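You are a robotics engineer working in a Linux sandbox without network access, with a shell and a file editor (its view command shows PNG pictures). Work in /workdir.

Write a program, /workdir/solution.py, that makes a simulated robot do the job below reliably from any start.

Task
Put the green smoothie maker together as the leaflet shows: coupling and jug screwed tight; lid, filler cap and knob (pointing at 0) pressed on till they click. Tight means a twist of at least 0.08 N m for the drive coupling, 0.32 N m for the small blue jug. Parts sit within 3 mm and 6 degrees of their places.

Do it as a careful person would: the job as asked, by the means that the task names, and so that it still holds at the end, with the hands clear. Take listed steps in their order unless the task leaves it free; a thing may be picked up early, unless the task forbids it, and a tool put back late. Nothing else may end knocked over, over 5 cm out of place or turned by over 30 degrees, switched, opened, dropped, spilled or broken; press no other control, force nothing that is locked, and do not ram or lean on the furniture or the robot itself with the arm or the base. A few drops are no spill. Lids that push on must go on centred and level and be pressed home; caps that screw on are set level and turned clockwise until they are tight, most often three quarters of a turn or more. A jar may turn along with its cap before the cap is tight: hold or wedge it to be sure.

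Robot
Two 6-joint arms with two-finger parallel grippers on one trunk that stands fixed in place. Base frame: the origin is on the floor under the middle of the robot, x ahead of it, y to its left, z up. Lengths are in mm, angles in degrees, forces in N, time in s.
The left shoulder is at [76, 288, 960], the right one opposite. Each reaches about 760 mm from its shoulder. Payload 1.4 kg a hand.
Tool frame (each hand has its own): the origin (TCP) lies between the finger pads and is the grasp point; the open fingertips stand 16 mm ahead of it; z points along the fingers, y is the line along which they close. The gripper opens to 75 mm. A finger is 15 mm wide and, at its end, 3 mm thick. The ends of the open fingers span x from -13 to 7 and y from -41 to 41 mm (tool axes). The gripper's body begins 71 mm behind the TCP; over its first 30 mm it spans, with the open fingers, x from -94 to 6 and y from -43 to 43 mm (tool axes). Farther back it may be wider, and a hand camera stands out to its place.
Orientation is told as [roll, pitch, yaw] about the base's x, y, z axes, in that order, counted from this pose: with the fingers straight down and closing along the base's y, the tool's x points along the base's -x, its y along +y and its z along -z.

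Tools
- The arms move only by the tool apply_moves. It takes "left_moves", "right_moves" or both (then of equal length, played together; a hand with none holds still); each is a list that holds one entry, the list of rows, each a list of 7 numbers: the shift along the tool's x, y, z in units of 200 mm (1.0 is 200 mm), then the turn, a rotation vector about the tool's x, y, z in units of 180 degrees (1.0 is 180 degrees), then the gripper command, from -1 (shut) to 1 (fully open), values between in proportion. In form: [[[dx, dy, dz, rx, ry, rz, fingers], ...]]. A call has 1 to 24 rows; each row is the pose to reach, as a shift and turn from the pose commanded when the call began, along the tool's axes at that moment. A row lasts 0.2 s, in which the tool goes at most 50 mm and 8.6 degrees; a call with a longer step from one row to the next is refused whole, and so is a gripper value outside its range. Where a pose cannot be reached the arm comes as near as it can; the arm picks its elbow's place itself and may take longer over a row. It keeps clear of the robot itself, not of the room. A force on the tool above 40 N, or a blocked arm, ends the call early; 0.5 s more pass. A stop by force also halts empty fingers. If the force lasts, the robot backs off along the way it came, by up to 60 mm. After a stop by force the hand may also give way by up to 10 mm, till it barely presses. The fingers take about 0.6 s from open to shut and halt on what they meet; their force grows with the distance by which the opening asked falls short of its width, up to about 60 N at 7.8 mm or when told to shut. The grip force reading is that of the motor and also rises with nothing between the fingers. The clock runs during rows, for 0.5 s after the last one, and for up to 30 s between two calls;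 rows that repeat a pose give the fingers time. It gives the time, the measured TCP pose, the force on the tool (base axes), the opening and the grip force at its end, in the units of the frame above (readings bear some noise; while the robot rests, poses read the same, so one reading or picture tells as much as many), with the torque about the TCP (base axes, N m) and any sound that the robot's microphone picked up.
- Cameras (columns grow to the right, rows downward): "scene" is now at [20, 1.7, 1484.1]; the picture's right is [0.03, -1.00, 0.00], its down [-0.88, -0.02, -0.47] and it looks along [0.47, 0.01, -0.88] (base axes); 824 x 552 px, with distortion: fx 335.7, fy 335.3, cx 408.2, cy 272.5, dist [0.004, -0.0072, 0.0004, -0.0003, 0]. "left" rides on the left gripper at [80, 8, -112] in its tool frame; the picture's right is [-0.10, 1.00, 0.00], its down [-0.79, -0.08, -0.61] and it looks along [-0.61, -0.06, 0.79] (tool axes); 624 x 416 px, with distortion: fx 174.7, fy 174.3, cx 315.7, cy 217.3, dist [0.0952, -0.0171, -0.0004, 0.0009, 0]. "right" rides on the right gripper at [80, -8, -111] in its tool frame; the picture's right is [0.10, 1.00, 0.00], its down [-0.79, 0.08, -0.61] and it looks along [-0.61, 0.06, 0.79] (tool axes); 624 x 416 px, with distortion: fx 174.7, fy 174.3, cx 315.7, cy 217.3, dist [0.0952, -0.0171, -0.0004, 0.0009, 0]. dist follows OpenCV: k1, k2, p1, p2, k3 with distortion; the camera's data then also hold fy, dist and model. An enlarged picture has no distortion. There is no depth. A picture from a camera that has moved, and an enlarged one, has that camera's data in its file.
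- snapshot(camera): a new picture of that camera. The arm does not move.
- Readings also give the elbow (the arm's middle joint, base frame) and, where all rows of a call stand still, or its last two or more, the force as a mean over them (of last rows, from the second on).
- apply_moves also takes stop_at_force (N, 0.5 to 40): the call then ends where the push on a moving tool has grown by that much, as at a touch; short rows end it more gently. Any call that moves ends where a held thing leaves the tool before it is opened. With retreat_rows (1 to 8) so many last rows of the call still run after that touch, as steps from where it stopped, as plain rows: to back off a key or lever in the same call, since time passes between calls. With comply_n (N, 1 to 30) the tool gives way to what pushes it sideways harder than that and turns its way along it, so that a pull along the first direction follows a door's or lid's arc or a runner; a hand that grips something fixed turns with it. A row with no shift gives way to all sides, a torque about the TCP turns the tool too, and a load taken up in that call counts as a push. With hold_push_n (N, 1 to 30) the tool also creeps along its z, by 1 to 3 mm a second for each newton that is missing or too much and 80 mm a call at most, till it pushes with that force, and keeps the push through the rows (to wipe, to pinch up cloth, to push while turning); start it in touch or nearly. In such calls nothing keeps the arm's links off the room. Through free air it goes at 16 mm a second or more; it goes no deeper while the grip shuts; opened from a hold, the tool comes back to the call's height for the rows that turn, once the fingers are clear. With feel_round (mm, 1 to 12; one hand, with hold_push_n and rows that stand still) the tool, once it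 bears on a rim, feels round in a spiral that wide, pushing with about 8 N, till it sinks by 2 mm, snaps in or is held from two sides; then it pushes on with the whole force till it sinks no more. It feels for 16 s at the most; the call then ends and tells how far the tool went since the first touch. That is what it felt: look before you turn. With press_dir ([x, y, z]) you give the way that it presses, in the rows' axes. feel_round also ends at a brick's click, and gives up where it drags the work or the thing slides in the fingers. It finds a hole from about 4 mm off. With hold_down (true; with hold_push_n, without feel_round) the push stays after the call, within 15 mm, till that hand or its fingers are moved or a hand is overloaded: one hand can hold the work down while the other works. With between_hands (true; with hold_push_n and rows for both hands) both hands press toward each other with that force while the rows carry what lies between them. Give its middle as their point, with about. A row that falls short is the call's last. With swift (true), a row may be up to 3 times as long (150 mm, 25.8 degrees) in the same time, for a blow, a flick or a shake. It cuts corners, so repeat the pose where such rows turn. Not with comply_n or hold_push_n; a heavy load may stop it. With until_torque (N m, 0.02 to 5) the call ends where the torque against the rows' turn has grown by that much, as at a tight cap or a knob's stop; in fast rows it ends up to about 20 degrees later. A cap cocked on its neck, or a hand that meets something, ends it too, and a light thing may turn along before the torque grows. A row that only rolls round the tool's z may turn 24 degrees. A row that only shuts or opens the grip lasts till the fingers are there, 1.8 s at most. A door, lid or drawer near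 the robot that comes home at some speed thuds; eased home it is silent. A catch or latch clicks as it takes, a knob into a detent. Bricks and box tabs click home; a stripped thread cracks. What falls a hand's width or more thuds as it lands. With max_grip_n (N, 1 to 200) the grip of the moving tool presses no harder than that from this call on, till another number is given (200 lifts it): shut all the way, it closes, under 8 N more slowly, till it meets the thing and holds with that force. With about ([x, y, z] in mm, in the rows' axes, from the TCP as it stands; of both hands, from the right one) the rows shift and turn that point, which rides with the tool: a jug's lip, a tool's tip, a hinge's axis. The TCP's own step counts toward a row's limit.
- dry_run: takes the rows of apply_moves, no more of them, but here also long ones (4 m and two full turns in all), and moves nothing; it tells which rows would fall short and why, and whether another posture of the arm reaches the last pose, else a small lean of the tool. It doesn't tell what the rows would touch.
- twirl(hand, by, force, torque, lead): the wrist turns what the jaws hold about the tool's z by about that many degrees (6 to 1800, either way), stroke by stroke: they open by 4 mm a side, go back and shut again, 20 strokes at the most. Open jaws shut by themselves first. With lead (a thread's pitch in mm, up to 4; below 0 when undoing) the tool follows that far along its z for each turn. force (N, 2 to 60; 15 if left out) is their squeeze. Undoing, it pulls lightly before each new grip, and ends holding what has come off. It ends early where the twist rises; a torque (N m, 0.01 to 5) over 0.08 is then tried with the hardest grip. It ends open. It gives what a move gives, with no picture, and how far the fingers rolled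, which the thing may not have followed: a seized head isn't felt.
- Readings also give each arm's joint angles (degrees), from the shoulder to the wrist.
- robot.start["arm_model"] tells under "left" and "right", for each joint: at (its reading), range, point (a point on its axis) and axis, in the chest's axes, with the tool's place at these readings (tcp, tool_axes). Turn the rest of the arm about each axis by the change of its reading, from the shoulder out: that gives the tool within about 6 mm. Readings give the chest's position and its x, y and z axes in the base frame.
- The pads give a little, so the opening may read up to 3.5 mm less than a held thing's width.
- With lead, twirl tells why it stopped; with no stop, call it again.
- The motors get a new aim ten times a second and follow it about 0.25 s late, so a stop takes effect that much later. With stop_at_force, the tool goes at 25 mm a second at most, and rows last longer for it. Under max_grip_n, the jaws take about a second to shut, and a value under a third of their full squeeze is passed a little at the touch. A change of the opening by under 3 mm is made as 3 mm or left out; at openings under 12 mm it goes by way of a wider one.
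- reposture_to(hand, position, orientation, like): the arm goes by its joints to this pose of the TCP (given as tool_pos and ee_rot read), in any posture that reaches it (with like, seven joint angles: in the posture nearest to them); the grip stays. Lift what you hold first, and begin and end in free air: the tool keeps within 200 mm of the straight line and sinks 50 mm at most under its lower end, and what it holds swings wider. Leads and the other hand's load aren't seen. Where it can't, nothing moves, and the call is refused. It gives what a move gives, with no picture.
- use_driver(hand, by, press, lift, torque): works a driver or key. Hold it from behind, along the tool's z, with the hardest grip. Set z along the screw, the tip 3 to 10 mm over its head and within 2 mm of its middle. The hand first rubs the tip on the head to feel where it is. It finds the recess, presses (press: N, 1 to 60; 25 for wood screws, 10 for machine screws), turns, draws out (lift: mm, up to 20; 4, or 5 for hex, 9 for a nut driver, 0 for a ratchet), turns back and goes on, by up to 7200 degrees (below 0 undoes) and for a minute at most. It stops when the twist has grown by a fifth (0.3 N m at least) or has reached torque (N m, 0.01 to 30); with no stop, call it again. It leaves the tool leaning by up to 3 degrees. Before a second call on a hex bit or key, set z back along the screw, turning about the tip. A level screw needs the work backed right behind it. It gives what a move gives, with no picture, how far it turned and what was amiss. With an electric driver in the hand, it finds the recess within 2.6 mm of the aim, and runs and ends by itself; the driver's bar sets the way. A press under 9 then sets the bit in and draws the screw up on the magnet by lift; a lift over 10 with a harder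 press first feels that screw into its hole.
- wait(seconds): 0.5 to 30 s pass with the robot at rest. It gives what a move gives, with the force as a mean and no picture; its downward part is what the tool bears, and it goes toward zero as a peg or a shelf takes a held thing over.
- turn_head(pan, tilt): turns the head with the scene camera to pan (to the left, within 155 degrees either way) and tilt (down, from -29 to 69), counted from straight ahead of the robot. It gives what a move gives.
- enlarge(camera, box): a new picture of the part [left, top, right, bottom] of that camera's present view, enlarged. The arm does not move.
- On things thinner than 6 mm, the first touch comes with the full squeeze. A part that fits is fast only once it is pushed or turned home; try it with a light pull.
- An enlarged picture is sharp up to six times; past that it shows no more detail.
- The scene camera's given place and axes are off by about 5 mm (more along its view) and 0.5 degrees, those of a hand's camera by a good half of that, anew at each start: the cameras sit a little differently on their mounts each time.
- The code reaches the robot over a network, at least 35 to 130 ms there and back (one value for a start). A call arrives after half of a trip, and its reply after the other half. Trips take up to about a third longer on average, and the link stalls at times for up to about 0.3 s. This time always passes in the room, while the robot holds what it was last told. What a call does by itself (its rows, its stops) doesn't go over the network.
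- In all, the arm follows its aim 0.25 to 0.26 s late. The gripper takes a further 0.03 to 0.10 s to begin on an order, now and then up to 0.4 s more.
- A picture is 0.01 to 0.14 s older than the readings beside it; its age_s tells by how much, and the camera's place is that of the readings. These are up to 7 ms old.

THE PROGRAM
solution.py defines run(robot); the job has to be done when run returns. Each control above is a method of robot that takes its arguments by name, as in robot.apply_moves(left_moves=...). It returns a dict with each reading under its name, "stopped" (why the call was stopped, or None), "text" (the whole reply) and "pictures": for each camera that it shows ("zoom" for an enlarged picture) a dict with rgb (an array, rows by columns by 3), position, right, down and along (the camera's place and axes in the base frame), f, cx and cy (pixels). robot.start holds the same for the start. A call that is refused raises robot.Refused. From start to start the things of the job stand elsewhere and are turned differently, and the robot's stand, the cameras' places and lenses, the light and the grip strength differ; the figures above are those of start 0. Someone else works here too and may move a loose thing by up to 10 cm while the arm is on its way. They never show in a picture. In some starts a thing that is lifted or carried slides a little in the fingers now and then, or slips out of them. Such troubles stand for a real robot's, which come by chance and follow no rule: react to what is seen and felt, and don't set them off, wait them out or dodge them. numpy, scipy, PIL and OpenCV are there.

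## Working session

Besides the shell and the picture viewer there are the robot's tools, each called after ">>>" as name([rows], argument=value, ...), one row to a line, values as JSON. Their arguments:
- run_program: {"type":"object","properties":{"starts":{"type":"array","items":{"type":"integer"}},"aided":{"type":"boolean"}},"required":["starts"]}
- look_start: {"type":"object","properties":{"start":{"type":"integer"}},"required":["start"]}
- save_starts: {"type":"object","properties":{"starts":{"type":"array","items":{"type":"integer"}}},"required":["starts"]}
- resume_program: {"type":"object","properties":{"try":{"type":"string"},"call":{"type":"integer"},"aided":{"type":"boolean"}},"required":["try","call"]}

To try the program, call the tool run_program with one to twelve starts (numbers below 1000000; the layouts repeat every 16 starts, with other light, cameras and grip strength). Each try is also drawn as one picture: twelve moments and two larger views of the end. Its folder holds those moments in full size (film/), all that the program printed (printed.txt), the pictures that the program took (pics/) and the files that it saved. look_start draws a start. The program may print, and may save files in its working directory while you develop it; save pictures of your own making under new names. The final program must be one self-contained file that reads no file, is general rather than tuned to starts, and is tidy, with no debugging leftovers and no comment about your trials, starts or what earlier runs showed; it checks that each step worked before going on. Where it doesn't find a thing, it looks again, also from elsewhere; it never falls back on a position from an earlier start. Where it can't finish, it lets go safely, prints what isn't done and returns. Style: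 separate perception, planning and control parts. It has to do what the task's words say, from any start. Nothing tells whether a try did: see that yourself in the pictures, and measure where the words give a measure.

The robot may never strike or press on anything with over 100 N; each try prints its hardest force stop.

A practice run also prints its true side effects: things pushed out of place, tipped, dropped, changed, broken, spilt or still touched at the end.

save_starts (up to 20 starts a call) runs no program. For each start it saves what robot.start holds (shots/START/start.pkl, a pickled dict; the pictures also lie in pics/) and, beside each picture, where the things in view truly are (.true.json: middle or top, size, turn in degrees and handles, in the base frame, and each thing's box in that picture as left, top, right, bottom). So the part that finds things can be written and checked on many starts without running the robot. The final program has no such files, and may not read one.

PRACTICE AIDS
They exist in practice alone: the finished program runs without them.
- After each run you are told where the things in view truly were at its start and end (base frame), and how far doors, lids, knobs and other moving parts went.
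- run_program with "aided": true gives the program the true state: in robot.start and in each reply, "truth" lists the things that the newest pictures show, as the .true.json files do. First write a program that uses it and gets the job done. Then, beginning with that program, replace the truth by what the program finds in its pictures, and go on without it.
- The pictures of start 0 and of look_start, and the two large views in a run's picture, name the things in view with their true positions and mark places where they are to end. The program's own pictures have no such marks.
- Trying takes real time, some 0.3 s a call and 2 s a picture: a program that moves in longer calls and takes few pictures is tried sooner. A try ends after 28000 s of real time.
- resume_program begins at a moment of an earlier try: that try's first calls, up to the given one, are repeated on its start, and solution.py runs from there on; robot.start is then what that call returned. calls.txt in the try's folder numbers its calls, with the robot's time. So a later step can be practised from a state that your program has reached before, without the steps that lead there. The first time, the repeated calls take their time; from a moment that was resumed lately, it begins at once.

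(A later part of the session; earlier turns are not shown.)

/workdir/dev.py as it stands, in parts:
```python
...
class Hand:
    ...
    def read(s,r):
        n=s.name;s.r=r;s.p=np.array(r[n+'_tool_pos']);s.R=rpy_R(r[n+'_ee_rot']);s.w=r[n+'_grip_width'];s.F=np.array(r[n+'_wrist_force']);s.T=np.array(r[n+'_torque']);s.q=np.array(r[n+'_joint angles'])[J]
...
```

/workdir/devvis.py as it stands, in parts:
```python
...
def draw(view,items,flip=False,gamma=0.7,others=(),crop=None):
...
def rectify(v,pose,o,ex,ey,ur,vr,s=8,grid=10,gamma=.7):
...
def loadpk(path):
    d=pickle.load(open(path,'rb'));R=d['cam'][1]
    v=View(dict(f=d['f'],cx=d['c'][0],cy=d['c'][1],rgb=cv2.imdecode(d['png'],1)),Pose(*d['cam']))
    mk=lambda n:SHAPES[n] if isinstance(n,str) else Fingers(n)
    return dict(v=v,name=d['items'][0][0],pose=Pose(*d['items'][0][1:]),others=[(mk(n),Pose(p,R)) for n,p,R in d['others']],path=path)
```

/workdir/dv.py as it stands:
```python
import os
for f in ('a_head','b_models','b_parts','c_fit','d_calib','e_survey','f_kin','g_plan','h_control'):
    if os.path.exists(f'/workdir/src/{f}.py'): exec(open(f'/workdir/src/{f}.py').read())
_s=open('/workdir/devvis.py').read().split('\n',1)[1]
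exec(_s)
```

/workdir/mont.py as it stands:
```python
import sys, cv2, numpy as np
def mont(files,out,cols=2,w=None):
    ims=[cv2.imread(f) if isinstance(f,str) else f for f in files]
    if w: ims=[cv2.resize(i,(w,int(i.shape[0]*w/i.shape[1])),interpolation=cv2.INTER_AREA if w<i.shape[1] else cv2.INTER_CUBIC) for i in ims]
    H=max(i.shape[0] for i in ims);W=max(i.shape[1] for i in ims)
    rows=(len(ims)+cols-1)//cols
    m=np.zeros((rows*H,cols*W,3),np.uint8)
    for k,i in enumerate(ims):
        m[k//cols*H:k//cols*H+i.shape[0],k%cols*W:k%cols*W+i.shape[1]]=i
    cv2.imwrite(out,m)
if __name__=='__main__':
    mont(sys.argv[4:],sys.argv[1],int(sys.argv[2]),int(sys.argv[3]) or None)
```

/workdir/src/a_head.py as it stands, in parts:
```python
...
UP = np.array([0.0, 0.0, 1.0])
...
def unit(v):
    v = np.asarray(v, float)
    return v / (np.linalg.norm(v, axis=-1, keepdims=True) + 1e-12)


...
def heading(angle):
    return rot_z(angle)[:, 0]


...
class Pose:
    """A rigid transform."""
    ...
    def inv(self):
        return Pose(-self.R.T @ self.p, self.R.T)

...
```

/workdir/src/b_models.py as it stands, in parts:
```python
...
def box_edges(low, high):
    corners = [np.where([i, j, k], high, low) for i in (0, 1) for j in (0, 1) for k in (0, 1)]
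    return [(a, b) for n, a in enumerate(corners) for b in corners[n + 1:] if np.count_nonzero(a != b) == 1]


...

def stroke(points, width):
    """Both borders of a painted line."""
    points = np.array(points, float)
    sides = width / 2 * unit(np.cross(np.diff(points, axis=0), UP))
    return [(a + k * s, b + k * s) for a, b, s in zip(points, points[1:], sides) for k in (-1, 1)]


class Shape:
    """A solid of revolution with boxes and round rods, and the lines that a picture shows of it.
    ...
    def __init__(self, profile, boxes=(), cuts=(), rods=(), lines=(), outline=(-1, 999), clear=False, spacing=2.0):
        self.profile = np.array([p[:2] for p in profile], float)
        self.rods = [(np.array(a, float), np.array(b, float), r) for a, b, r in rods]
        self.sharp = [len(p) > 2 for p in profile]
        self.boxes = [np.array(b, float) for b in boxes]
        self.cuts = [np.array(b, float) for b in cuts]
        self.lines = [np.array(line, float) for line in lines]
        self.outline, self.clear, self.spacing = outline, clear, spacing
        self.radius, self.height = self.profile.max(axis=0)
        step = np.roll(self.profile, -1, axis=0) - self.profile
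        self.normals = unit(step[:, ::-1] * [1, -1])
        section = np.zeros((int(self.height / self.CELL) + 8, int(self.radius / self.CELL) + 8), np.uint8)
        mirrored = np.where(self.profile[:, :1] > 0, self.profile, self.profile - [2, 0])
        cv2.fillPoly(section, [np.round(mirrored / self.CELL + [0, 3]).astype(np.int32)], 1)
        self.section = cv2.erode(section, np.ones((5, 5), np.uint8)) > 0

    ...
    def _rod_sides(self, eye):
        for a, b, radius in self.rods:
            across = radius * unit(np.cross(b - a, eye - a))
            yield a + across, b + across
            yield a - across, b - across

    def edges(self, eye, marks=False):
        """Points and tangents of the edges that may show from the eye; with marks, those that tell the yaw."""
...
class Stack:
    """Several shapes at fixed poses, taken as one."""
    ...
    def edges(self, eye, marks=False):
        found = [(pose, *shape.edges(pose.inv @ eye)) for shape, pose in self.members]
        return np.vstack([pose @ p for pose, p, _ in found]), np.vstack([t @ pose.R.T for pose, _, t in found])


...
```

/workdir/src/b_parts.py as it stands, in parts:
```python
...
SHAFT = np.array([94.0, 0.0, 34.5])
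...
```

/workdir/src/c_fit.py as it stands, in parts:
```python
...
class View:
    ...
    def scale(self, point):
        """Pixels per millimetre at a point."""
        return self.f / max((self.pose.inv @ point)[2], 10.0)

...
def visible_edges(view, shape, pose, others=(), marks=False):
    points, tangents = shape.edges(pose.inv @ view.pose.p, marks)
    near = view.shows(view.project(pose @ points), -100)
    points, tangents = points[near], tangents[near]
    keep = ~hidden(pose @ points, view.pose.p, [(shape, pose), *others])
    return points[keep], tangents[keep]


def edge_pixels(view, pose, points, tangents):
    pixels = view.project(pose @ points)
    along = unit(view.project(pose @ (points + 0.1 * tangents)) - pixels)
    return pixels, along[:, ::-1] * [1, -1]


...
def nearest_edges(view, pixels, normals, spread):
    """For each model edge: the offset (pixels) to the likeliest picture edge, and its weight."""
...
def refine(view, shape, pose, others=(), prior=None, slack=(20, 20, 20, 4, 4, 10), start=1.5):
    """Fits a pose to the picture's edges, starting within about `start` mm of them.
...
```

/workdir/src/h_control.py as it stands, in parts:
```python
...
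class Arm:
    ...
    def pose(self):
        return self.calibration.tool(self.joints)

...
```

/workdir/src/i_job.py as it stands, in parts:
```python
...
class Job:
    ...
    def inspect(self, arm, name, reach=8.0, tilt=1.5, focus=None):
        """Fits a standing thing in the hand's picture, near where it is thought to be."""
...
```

View /tmp/m.png

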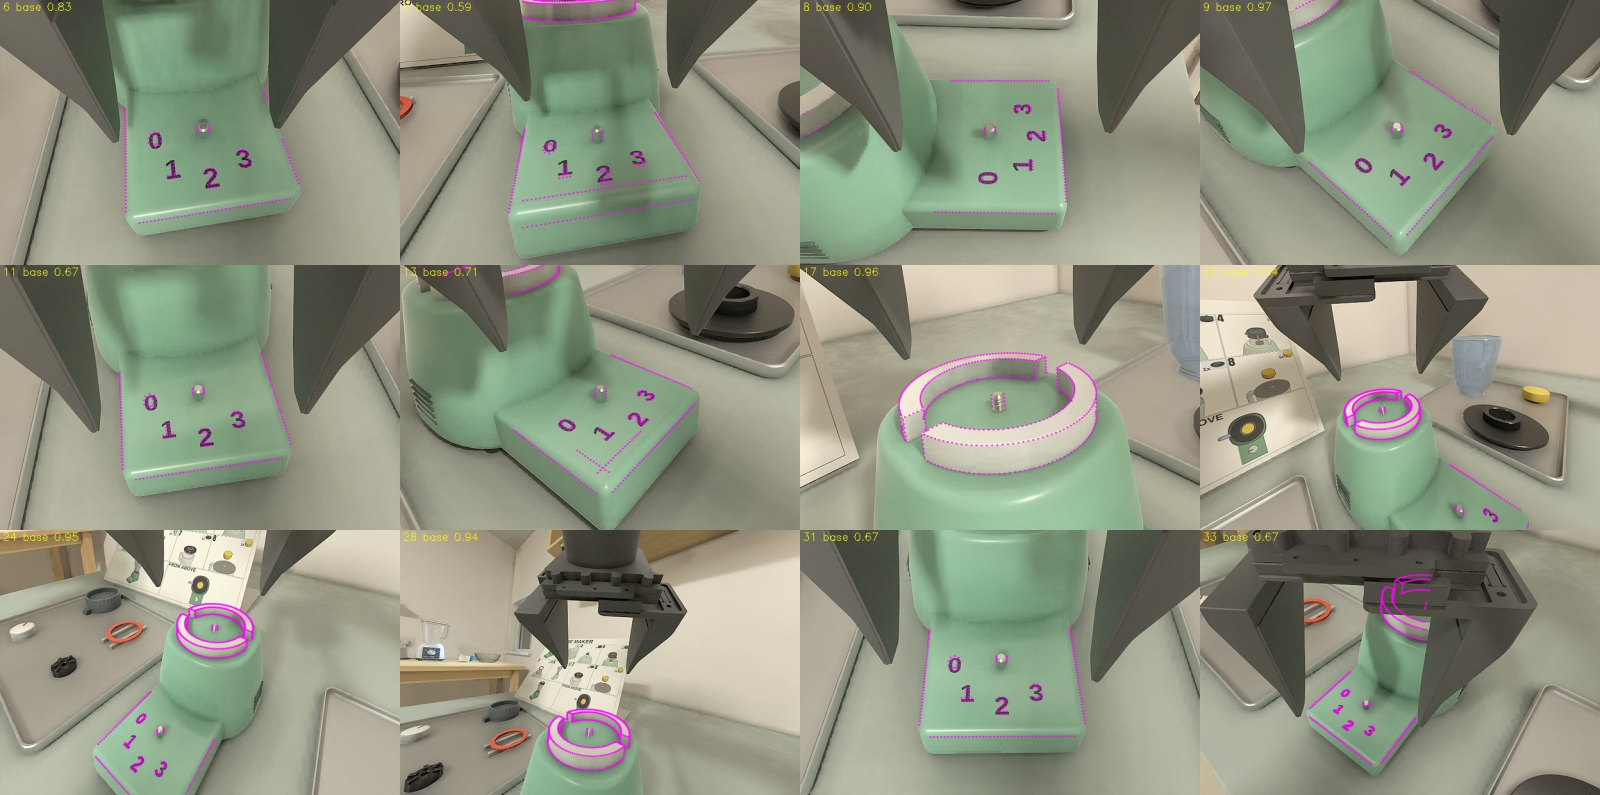

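```bash
cd /workdir; cat > t12.py <<'E'
exec(open('dv.py').read())
ims=[]
for n in (8,6,31):
    d=loadpk(glob.glob('runs/014_start10/dbg/%03d_*.pkl'%n)[0])
    ims.append(rectify(d['v'],d['pose'],SHAFT,[0,1,0],[-1,0,0],(-36,28),(-36,10),s=12,grid=5))
mont(ims,'/tmp/m.png',2)
E
python3 t12.py
```

```text
(no output)
```

View /tmp/m.png

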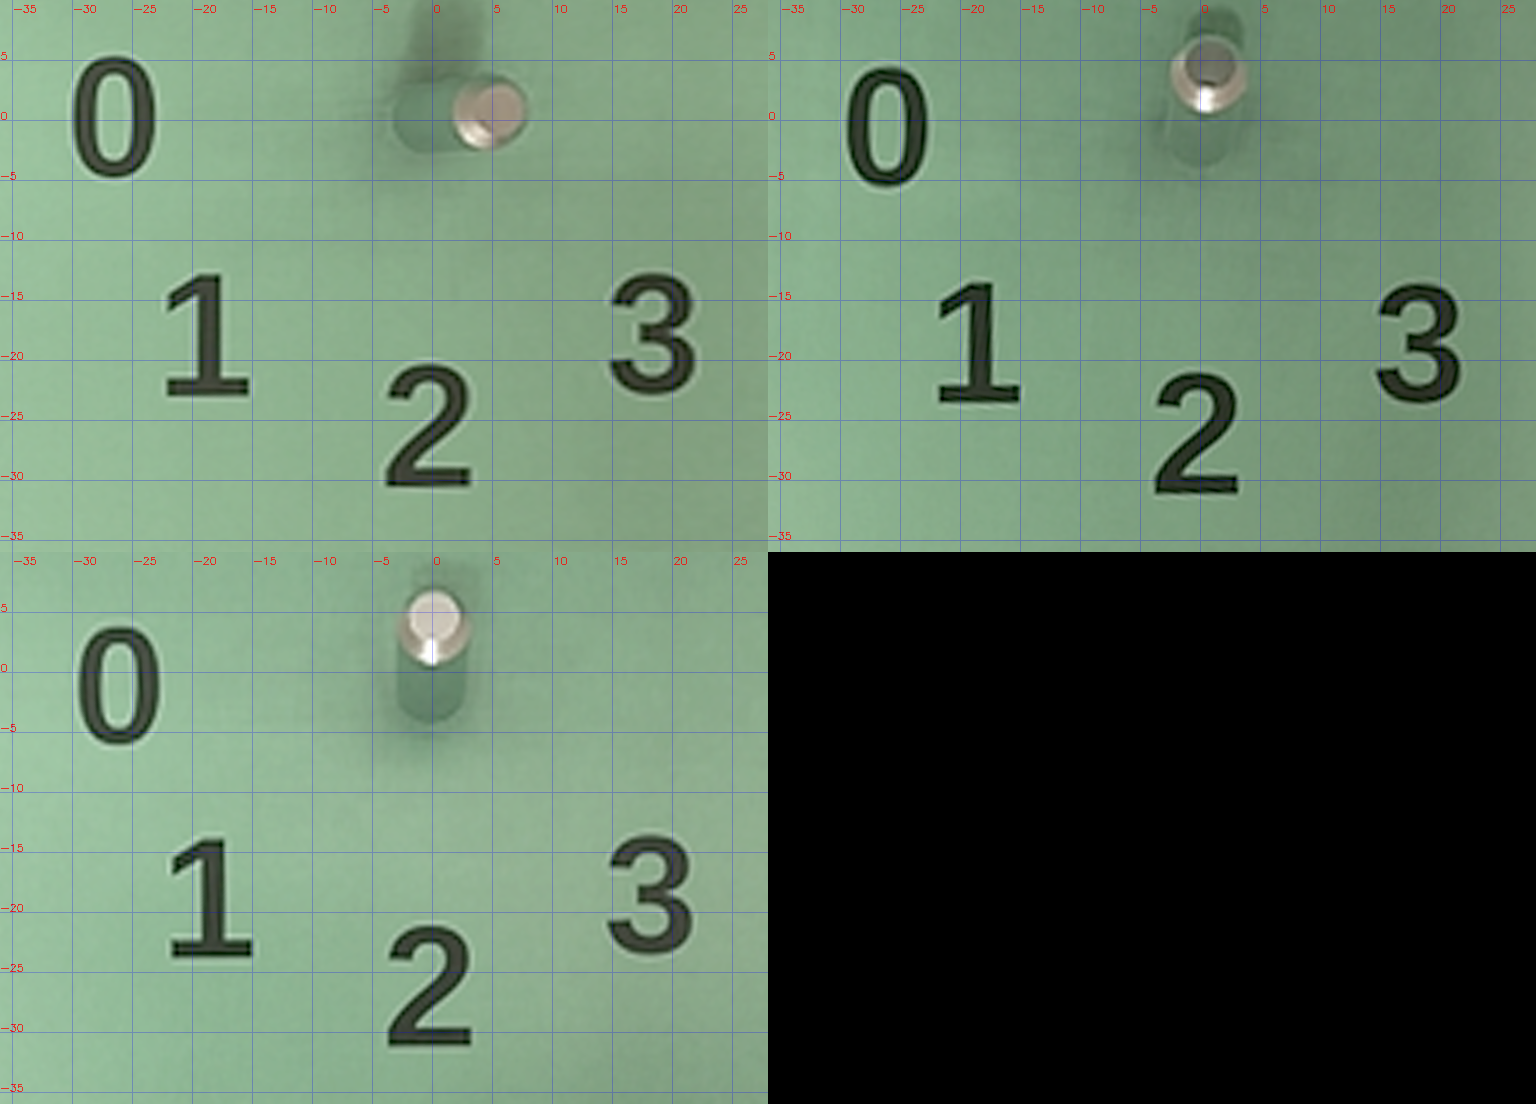

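```bash
cd /workdir; python3 - <<'E'
def sub(path, a, b, n=1):
    s = open(path).read(); assert a in s, (path, a); open(path, 'w').write(s.replace(a, b, n))
sub('src/b_models.py', "        self.rods = [(np.array(a, float), np.array(b, float), r) for a, b, r in rods]", "        self.rods = [(np.array(a, float), np.array(b, float), r, unit(rest[0]) if rest else None) for a, b, r, *rest in rods]")
sub('src/b_models.py', '''        for a, b, radius in self.rods:
            across = radius * unit(np.cross(b - a, eye - a))
            yield a + across, b + across
            yield a - across, b - across''', '''        for a, b, radius, outward in self.rods:
            across = unit(np.cross(b - a, eye - a))
            for side in (across, -across):
                if outward is None or side @ outward > 0.7:
                    yield a + radius * side, b + radius * side''')
sub('src/b_models.py', '''def stroke(points, width):''', '''def rounded_edges(low, high, radius):
    """The edges of a box with rounded edges, as rods that show only toward the outside."""
    middle = np.add(low, high) / 2
    return [(a, b, radius, np.sign(np.round((a + b) / 2 - middle, 3)))
            for a, b in box_edges(np.add(low, radius), np.subtract(high, radius))]


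def stroke(points, width):''')
E
cat > bundle.py <<'E'
from scipy.spatial import cKDTree
import inspect
def bundle(fn,free,data,rounds=4,prior={},**fixed):
    par={k:v.default for k,v in inspect.signature(fn).parameters.items()};par.update(fixed);n=len(free)
    for it in range(rounds):
        sh=fn(**par);alts=[fn(**{**par,k:par[k]+.3}) for k in free]
        H=np.eye(n)*1e-1;g=np.zeros(n);qs=[];rs=[]
        for d in data:
            v=d['v'];f=refine(v,sh,d['pose'],d['others'],slack=(30,30,30,10,10,10),start=1.2 if it==0 else .5);d['pose']=pose=f.pose;d['q']=f.quality;qs.append(f.quality)
            if f.quality<.45: continue
            P,T=visible_edges(v,sh,pose,d['others']);px,nn=edge_pixels(v,pose,P,T);sp=max(.7,.15*v.scale(pose.p))*(2 if it<rounds/2 else 1)
            o,w=nearest_edges(v,px,nn,sp);w=w/(1+(o/sp)**2)**2/(3*sp)**2
            loc=v.pose.inv@(pose@P);dep=loc[:,2:]
            tw=(v.f/dep*np.hstack([nn,-np.sum(nn*loc[:,:2]/dep,1,keepdims=True)]))@v.pose.R.T
            Jp=np.hstack([tw,np.radians(np.cross(P@pose.R.T,tw))]);Jt=np.zeros((len(P),n))
            for j,a in enumerate(alts):
                Q,U=a.edges(pose.inv@v.pose.p);dist,ix=cKDTree(Q).query(P);mv=Q[ix]-P
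                along=np.sum(mv*T,1,keepdims=True);mv=mv-along*T
                ok=(np.abs(np.sum(U[ix]*T,1))>.97)&(np.linalg.norm(mv,axis=1)<.7)
                Jt[:,j]=np.sum((mv@pose.R.T)*tw,1)/.3*ok
            A=Jp.T@(w[:,None]*Jp)+1e-4*np.eye(6);B=Jp.T@(w[:,None]*Jt);Ai=np.linalg.inv(A)
            H+=Jt.T@(w[:,None]*Jt)-B.T@Ai@B;g+=Jt.T@(w*o)-B.T@Ai@(Jp.T@(w*o));rs.append(np.sqrt(np.sum(w*o*o)/w.sum())/v.scale(pose.p))
        for k,(m,s) in prior.items():
            j=free.index(k);H[j,j]+=1/s**2;g[j]+=(m-par[k])/s**2
        st=np.clip(np.linalg.solve(H,g),-1,1)
        for k,s in zip(free,st): par[k]=round(float(par[k]+s),3)
        print(it,'q %.3f rms %.3f step %.2f'%(np.mean(qs),np.mean(rs),abs(st).max()),flush=True)
    print(' '.join('%s=%.2f(%.2f)'%(k,par[k],s) for k,s in zip(free,np.sqrt(np.diag(np.linalg.inv(H))))));return par
E
cat > t12.py <<'E'
exec(open('dv.py').read())
d=loadpk(glob.glob('runs/014_start10/dbg/008_*.pkl')[0]);s=40
G=[]
for k in range(4):
    c=SHAFT+26.2*heading(45*k-90)
    im=rectify(d['v'],d['pose'],c,[0,1,0],[-1,0,0],(-6,6),(-7,7),s=s,grid=0,gamma=1)[...,1].astype(float)
    th=(np.median(im)+np.percentile(im,8))/2
    cs,_=cv2.findContours((cv2.GaussianBlur(im,(0,0),2)<th).astype(np.uint8),cv2.RETR_LIST,cv2.CHAIN_APPROX_NONE)
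    cs=[cv2.approxPolyDP(c,.2*s,True)[:,0]/s*[1,-1]+[-6,7] for c in cs if len(c)>100]
    a=np.vstack(cs);m=(a.min(0)+a.max(0))/2;print(k,m,a.max(0)-a.min(0))
    G.append([[tuple(map(float,np.round(p-m,1))) for p in c] for c in cs])
print(G);pickle.dump(G,open('glyphs.pkl','wb'))
E
python3 t12.py
```

```text
0 [-0.34  0.27] [ 6.73 10.1 ]
1 [-0.14  0.62] [ 6.67 10.1 ]
2 [-0.36  0.8 ] [ 6.92 10.1 ]
3 [-0.25  0.71] [ 6.95 10.07]
[[[(-0.1, 3.6), (0.6, 3.5), (1.1, 3.0), (1.5, 1.2), (1.3, -2.7), (0.2, -3.6), (-1.0, -3.2), (-1.5, -1.1), (-1.4, 2.4), (-1.0, 3.2)], [(-0.2, 5.1), (-1.7, 4.6), (-2.7, 3.6), (-3.2, 2.3), (-3.4, -0.4), (-3.1, -2.7), (-2.4, -4.0), (-1.5, -4.8), (0.2, -5.1), (1.8, -4.6), (2.6, -3.6), (3.4, -1.4), (3.2, 2.3), (2.5, 4.0), (1.5, 4.8)]], [[(0.9, 5.1), (-0.8, 5.0), (-3.3, 3.3), (-3.2, 2.1), (-1.2, 3.3), (-0.8, 3.1), (-0.9, -3.3), (-1.2, -3.6), (-3.3, -3.6), (-3.3, -5.1), (3.3, -4.9), (3.2, -3.6), (1.3, -3.6), (1.0, -3.3)]], [[(2.0, 4.7), (0.6, 5.0), (-1.3, 4.9), (-2.2, 4.4), (-3.1, 3.4), (-3.2, 2.4), (-1.7, 2.2), (-0.9, 3.3), (0.3, 3.6), (1.2, 3.2), (1.5, 2.1), (0.8, 0.8), (-2.9, -2.9), (-3.5, -3.9), (-3.4, -5.0), (3.5, -4.9), (3.3, -3.6), (-0.9, -3.6), (-1.1, -3.4), (2.3, -0.1), (3.1, 1.2), (3.3, 3.1), (2.8, 4.0)]], [[(-0.4, 5.0), (-2.3, 4.3), (-3.3, 2.6), (-1.6, 2.3), (-0.3, 3.6), (0.5, 3.6), (1.1, 3.2), (1.5, 2.4), (1.2, 1.5), (0.5, 0.9), (-0.9, 0.8), (-1.0, -0.4), (-0.7, -0.7), (1.2, -1.1), (1.6, -1.6), (1.6, -2.6), (1.1, -3.2), (0.3, -3.5), (-1.0, -3.2), (-1.8, -2.1), (-3.2, -2.2), (-3.5, -2.6), (-3.0, -3.7), (-2.2, -4.4), (-0.8, -5.0), (0.5, -5.0), (2.3, -4.5), (3.5, -3.0), (3.4, -1.3), (2.6, -0.4), (1.6, 0.1), (3.0, 1.2), (3.4, 2.7), (3.0, 3.8), (2.3, 4.5), (0.8, 5.0)]]]
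```

```bash
cd /workdir; cat > shapes1.py <<'E'
GLYPHS = (
    [[(0, 5.1), (-1.7, 4.6), (-2.8, 3.3), (-3.35, 1.2), (-3.35, -1.2), (-2.8, -3.3), (-1.7, -4.6), (0, -5.1), (1.7, -4.6),
      (2.8, -3.3), (3.35, -1.2), (3.35, 1.2), (2.8, 3.3), (1.7, 4.6)],
     [(0, 3.6), (-1.1, 3), (-1.5, 1.2), (-1.5, -1.2), (-1.1, -3), (0, -3.6), (1.1, -3), (1.5, -1.2), (1.5, 1.2), (1.1, 3)]],
    [[(1, 5.05), (-0.8, 5.05), (-3.3, 3.4), (-3.3, 1.9), (-0.85, 3.4), (-0.85, -3.55), (-3.35, -3.55), (-3.35, -5.05),
      (3.35, -5.05), (3.35, -3.55), (1, -3.55)]],
    [[(2, 4.7), (0, 5.1), (-2.2, 4.4), (-3.3, 2.4), (-1.5, 2.2), (-0.9, 3.3), (0.3, 3.6), (1.3, 3.1), (1.5, 2), (0.8, 0.8),
      (-2.9, -2.9), (-3.45, -3.8), (-3.45, -5.05), (3.45, -5.05), (3.45, -3.55), (-1.3, -3.55), (2.3, -0.1), (3.2, 1.4), (3.2, 3.2)]],
    [[(0, 5.05), (-2.3, 4.3), (-3.3, 2.5), (-1.5, 2.3), (-0.6, 3.5), (1, 3.3), (1.4, 1.8), (0.5, 0.9), (-1, 0.8), (-1, -0.7),
      (1.1, -1), (1.7, -2.2), (1, -3.3), (-0.8, -3.3), (-1.7, -2.1), (-3.5, -2.3), (-2.3, -4.4), (0, -5.05), (2.3, -4.5),
      (3.5, -2.9), (3.3, -1.2), (1.6, 0.1), (3, 1.2), (3.3, 3), (2.2, 4.5)]])
def base1(ro=45.5,ri=36.2,z0=92.5,sw=7.85,sx=95,pz=34,pw=43.5,px=135,pr=5,pb=4,sh=8,kh=8,dr=26.5,dx=-0.6,dy=-0.3,dh=10.2,sr=3,zb=0,top=104,pins=True):
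    lines=[]
    for end in (-1,1):
        for side in (-sw,sw):
            a,b=(np.array([side,end*np.sqrt(r*r-sw*sw),top]) for r in (ri,ro));down=(z0-top)*UP
            lines+=[(a,b),(a,a+down),(b,b+down)]
    for k,g in enumerate(GLYPHS):
        c=np.array([sx+dx,dy,pz])+dr*heading(45*k-90)
        for poly in g:
            P=[c+np.array([-v,u,0])*dh/10.1 for u,v in poly];lines+=list(zip(P,P[1:]+P[:1]))
    lo,hi=(50,-pw,pb),(px,pw,pz)
    rods=[r for r in rounded_edges(lo,hi,pr) if r[3][0]>=0]
    prof=[(0,4),(63,4),(61,40),(51,z0-3),(48,z0),(ro,z0,1),(ro,top,1),(ri,top,1),(ri,z0,1),(0,z0)]
    body=Shape(prof,boxes=[[np.add(lo,1.3),np.subtract(hi,1.3)]],rods=rods,lines=lines,spacing=1.5,cuts=[[(-sw,-50,z0),(sw,50,top+2)]],outline=(z0-.1,999))
    if not pins: return body
    pin=lambda h:Shape([(0,0),(sr,0,1),(sr,h-1,1),(sr-1,h,1),(0,h)],spacing=.6)
    return Stack([(body,Pose()),(pin(sh),Pose([sx,0,pz])),(pin(kh),Pose([0,0,z0]))])
E
cat > t13.py <<'E'
exec(open('dv.py').read());exec(open('bundle.py').read());exec(open('shapes1.py').read())
data=[loadpk(f) for f in sorted(glob.glob('runs/014_start1*/dbg/*_base.pkl'))]
par=bundle(base1,'ro ri z0 sw sx pz pw px pr pb sh kh dr dx dy dh'.split(),data,6,prior=dict(px=(135,.02)))
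pickle.dump((par,[(d['path'],d['pose'].p,d['pose'].R,d['q']) for d in data]),open('base1.pkl','wb'))
print(np.array([d['q'] for d in data]))
sh=base1(**par);mont([draw(data[i]['v'],[(sh,data[i]['pose'])],True,others=data[i]['others']) for i in (5,6,7,12,16,23)],'/tmp/m.png',3,520)
E
time python3 t13.py
```

```text
0 q 0.766 rms 0.268 step 0.43
1 q 0.783 rms 0.250 step 0.47
2 q 0.799 rms 0.237 step 0.33
3 q 0.805 rms 0.151 step 0.17
4 q 0.808 rms 0.150 step 0.35
5 q 0.814 rms 0.147 step 0.27
ro=44.94(0.04) ri=35.67(0.03) z0=92.87(0.02) sw=7.62(0.03) sx=93.92(0.06) pz=34.52(0.11) pw=44.15(0.05) px=135.00(0.02) pr=6.20(0.18) pb=2.83(0.16) sh=8.59(0.06) kh=7.31(0.04) dr=26.20(0.04) dx=-0.50(0.05) dy=-0.23(0.03) dh=10.13(0.05)
[0.64 0.62 0.94 0.95 0.95 0.9  0.93 0.94 0.94 0.84 0.88 0.9  0.91 0.81 0.76 0.93 0.95 0.95 0.96 0.94 0.97 0.9  0.97 0.91 0.91 0.95 0.94 0.92 0.91 0.86 0.8
 0.96 0.72 0.93 0.31 0.86 0.85 0.94 0.96 0.95 0.92 0.94 0.97 0.97 0.87 0.95 0.56 0.59 0.68 0.61 0.73 0.33 0.32 0.44 0.24 0.3  0.47 0.29 0.62 0.76 0.59 0.84
 0.64 0.79 0.59 0.82 0.63 0.77 0.63 0.92 0.92 0.92 0.85 0.91 0.91 0.93 0.92 0.93 0.93 0.97 0.96 0.38 0.86 0.39 0.38 0.42 0.95 0.83 0.73 0.92 0.94 0.95 0.95
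 0.91 0.94 0.96 0.96 0.96 0.95 0.95 0.97 0.93 0.95 0.97 0.95 0.93 0.96]
real	1m45.731s
user	1m41.530s
sys	0m3.819s
```

View /tmp/m.png

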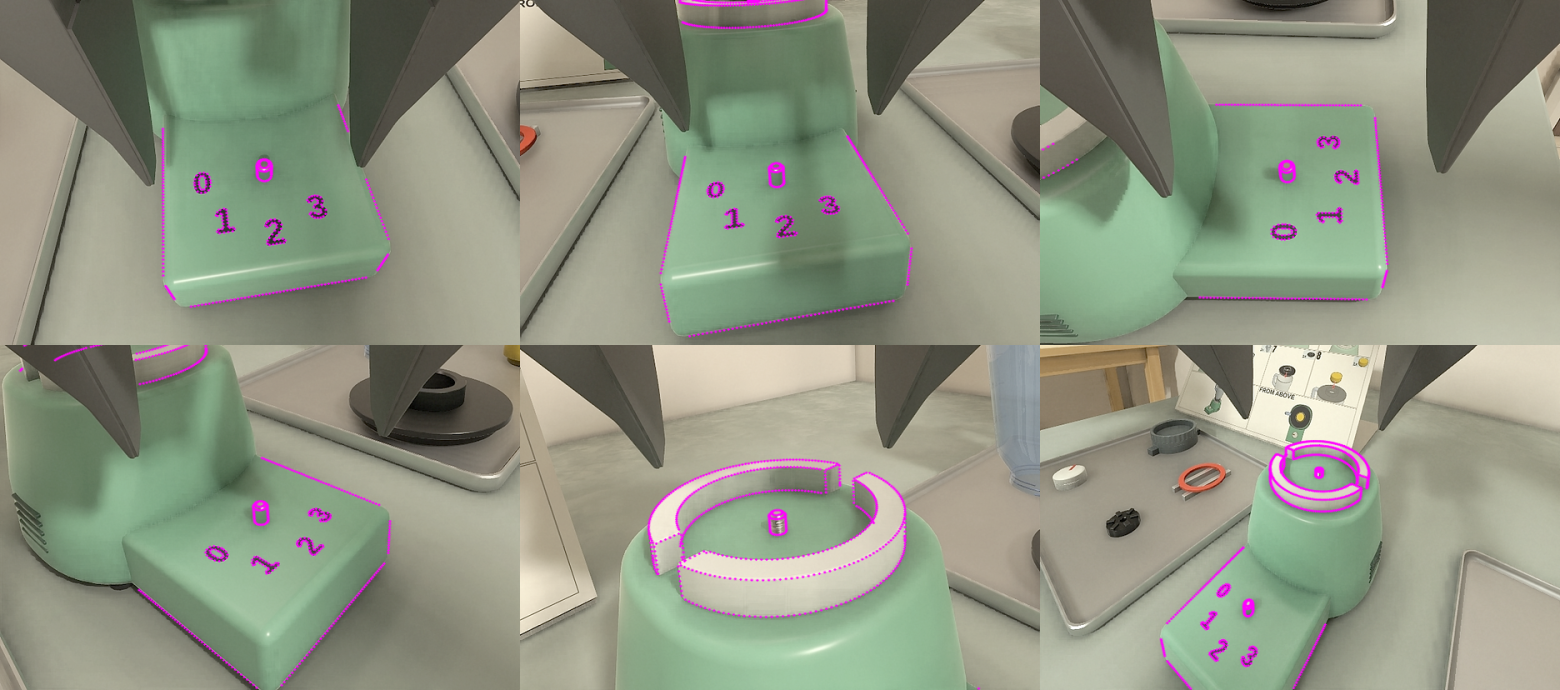

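```bash
cd /workdir; grep -E "^(look|cal)" runs/014_start15/log.txt | head -16 | cut -c1-150; d=runs/014_start15/dbg; python3 mont.py /tmp/m.png 3 520 $(ls $d/*.jpg | sed -n '1p;2p;4p;6p;9p;13p') $d/*lid.jpg | head -1
```

```text
look base [446.4 -28.6 746. ] yaw -152.6 tilt 4.4 q 0.59 672 true base [448.4 -12.7 740. ] yaw -149.0 tilt 0
cal [0. 0. 0. 0. 0. 0. 0. 0. 0. 0. 0. 0.] [446.4 -28.6 746. ] yaw -152.6 tilt 4.4
look base [451.7 -19.5 744.2] yaw -152.5 tilt 3.1 q 0.64 676 true base [448.4 -12.7 740. ] yaw -149.0 tilt 0
cal [0. 0. 0. 0. 0. 0. 0. 0. 0. 0. 0. 0.] [451.7 -19.5 744.2] yaw -152.5 tilt 3.1
look base [450.7 -31.9 743.4] yaw -154.5 tilt 5.3 q 0.76 521 true base [448.4 -12.7 740. ] yaw -149.0 tilt 0
cal [-0.8  0.8 -1.5  2.5  2.2  3.3 -0.6  1.1  0.4  0.1  0.   0.2] [447.1 -14.1 744.2] yaw -157.0 tilt 0.0
look base [440.  -11.9 742. ] yaw -155.7 tilt 1.4 q 0.65 654 true base [448.4 -12.7 740. ] yaw -149.0 tilt 0
cal [-0.8  0.8 -1.5  2.5  2.2  3.3 -0.6  1.1  0.4  0.1  0.   0.2] [440.  -11.9 742. ] yaw -155.7 tilt 1.4
look base [442.6 -20.5 744.8] yaw -157.7 tilt 1.9 q 0.73 467 true base [448.4 -12.7 740. ] yaw -149.0 tilt 0
cal [-0.6  0.2 -0.5  1.5  1.9  5.7 -1.2  0.9 -1.6  0.1 -0.2  0.1] [445.5 -12.7 744.2] yaw -159.2 tilt 0.0
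look base [440.7 -18.4 731.8] yaw -160.0 tilt 0.2 q 0.33 447 true base [448.4 -12.7 740. ] yaw -149.0 tilt 0
look base [441.4 -27.6 750.8] yaw -160.0 tilt 0.2 q 0.27 222 true base [448.4 -12.7 740. ] yaw -149.0 tilt 0
look base [439.8 -13.4 743.6] yaw -157.3 tilt 0.4 q 0.47 314 true base [448.4 -12.7 740. ] yaw -149.0 tilt 0
look base [441.9 -23.2 741. ] yaw -160.8 tilt 0.2 q 0.27 229 true base [448.4 -12.7 740. ] yaw -149.0 tilt 0
look base [436.1 -15.8 735.4] yaw -160.0 tilt 0.6 q 0.34 362 true base [448.4 -12.7 740. ] yaw -149.0 tilt 0
look base [442.  -16.3 745.4] yaw -158.3 tilt 0.4 q 0.51 449 true base [448.4 -12.7 740. ] yaw -149.0 tilt 0
```

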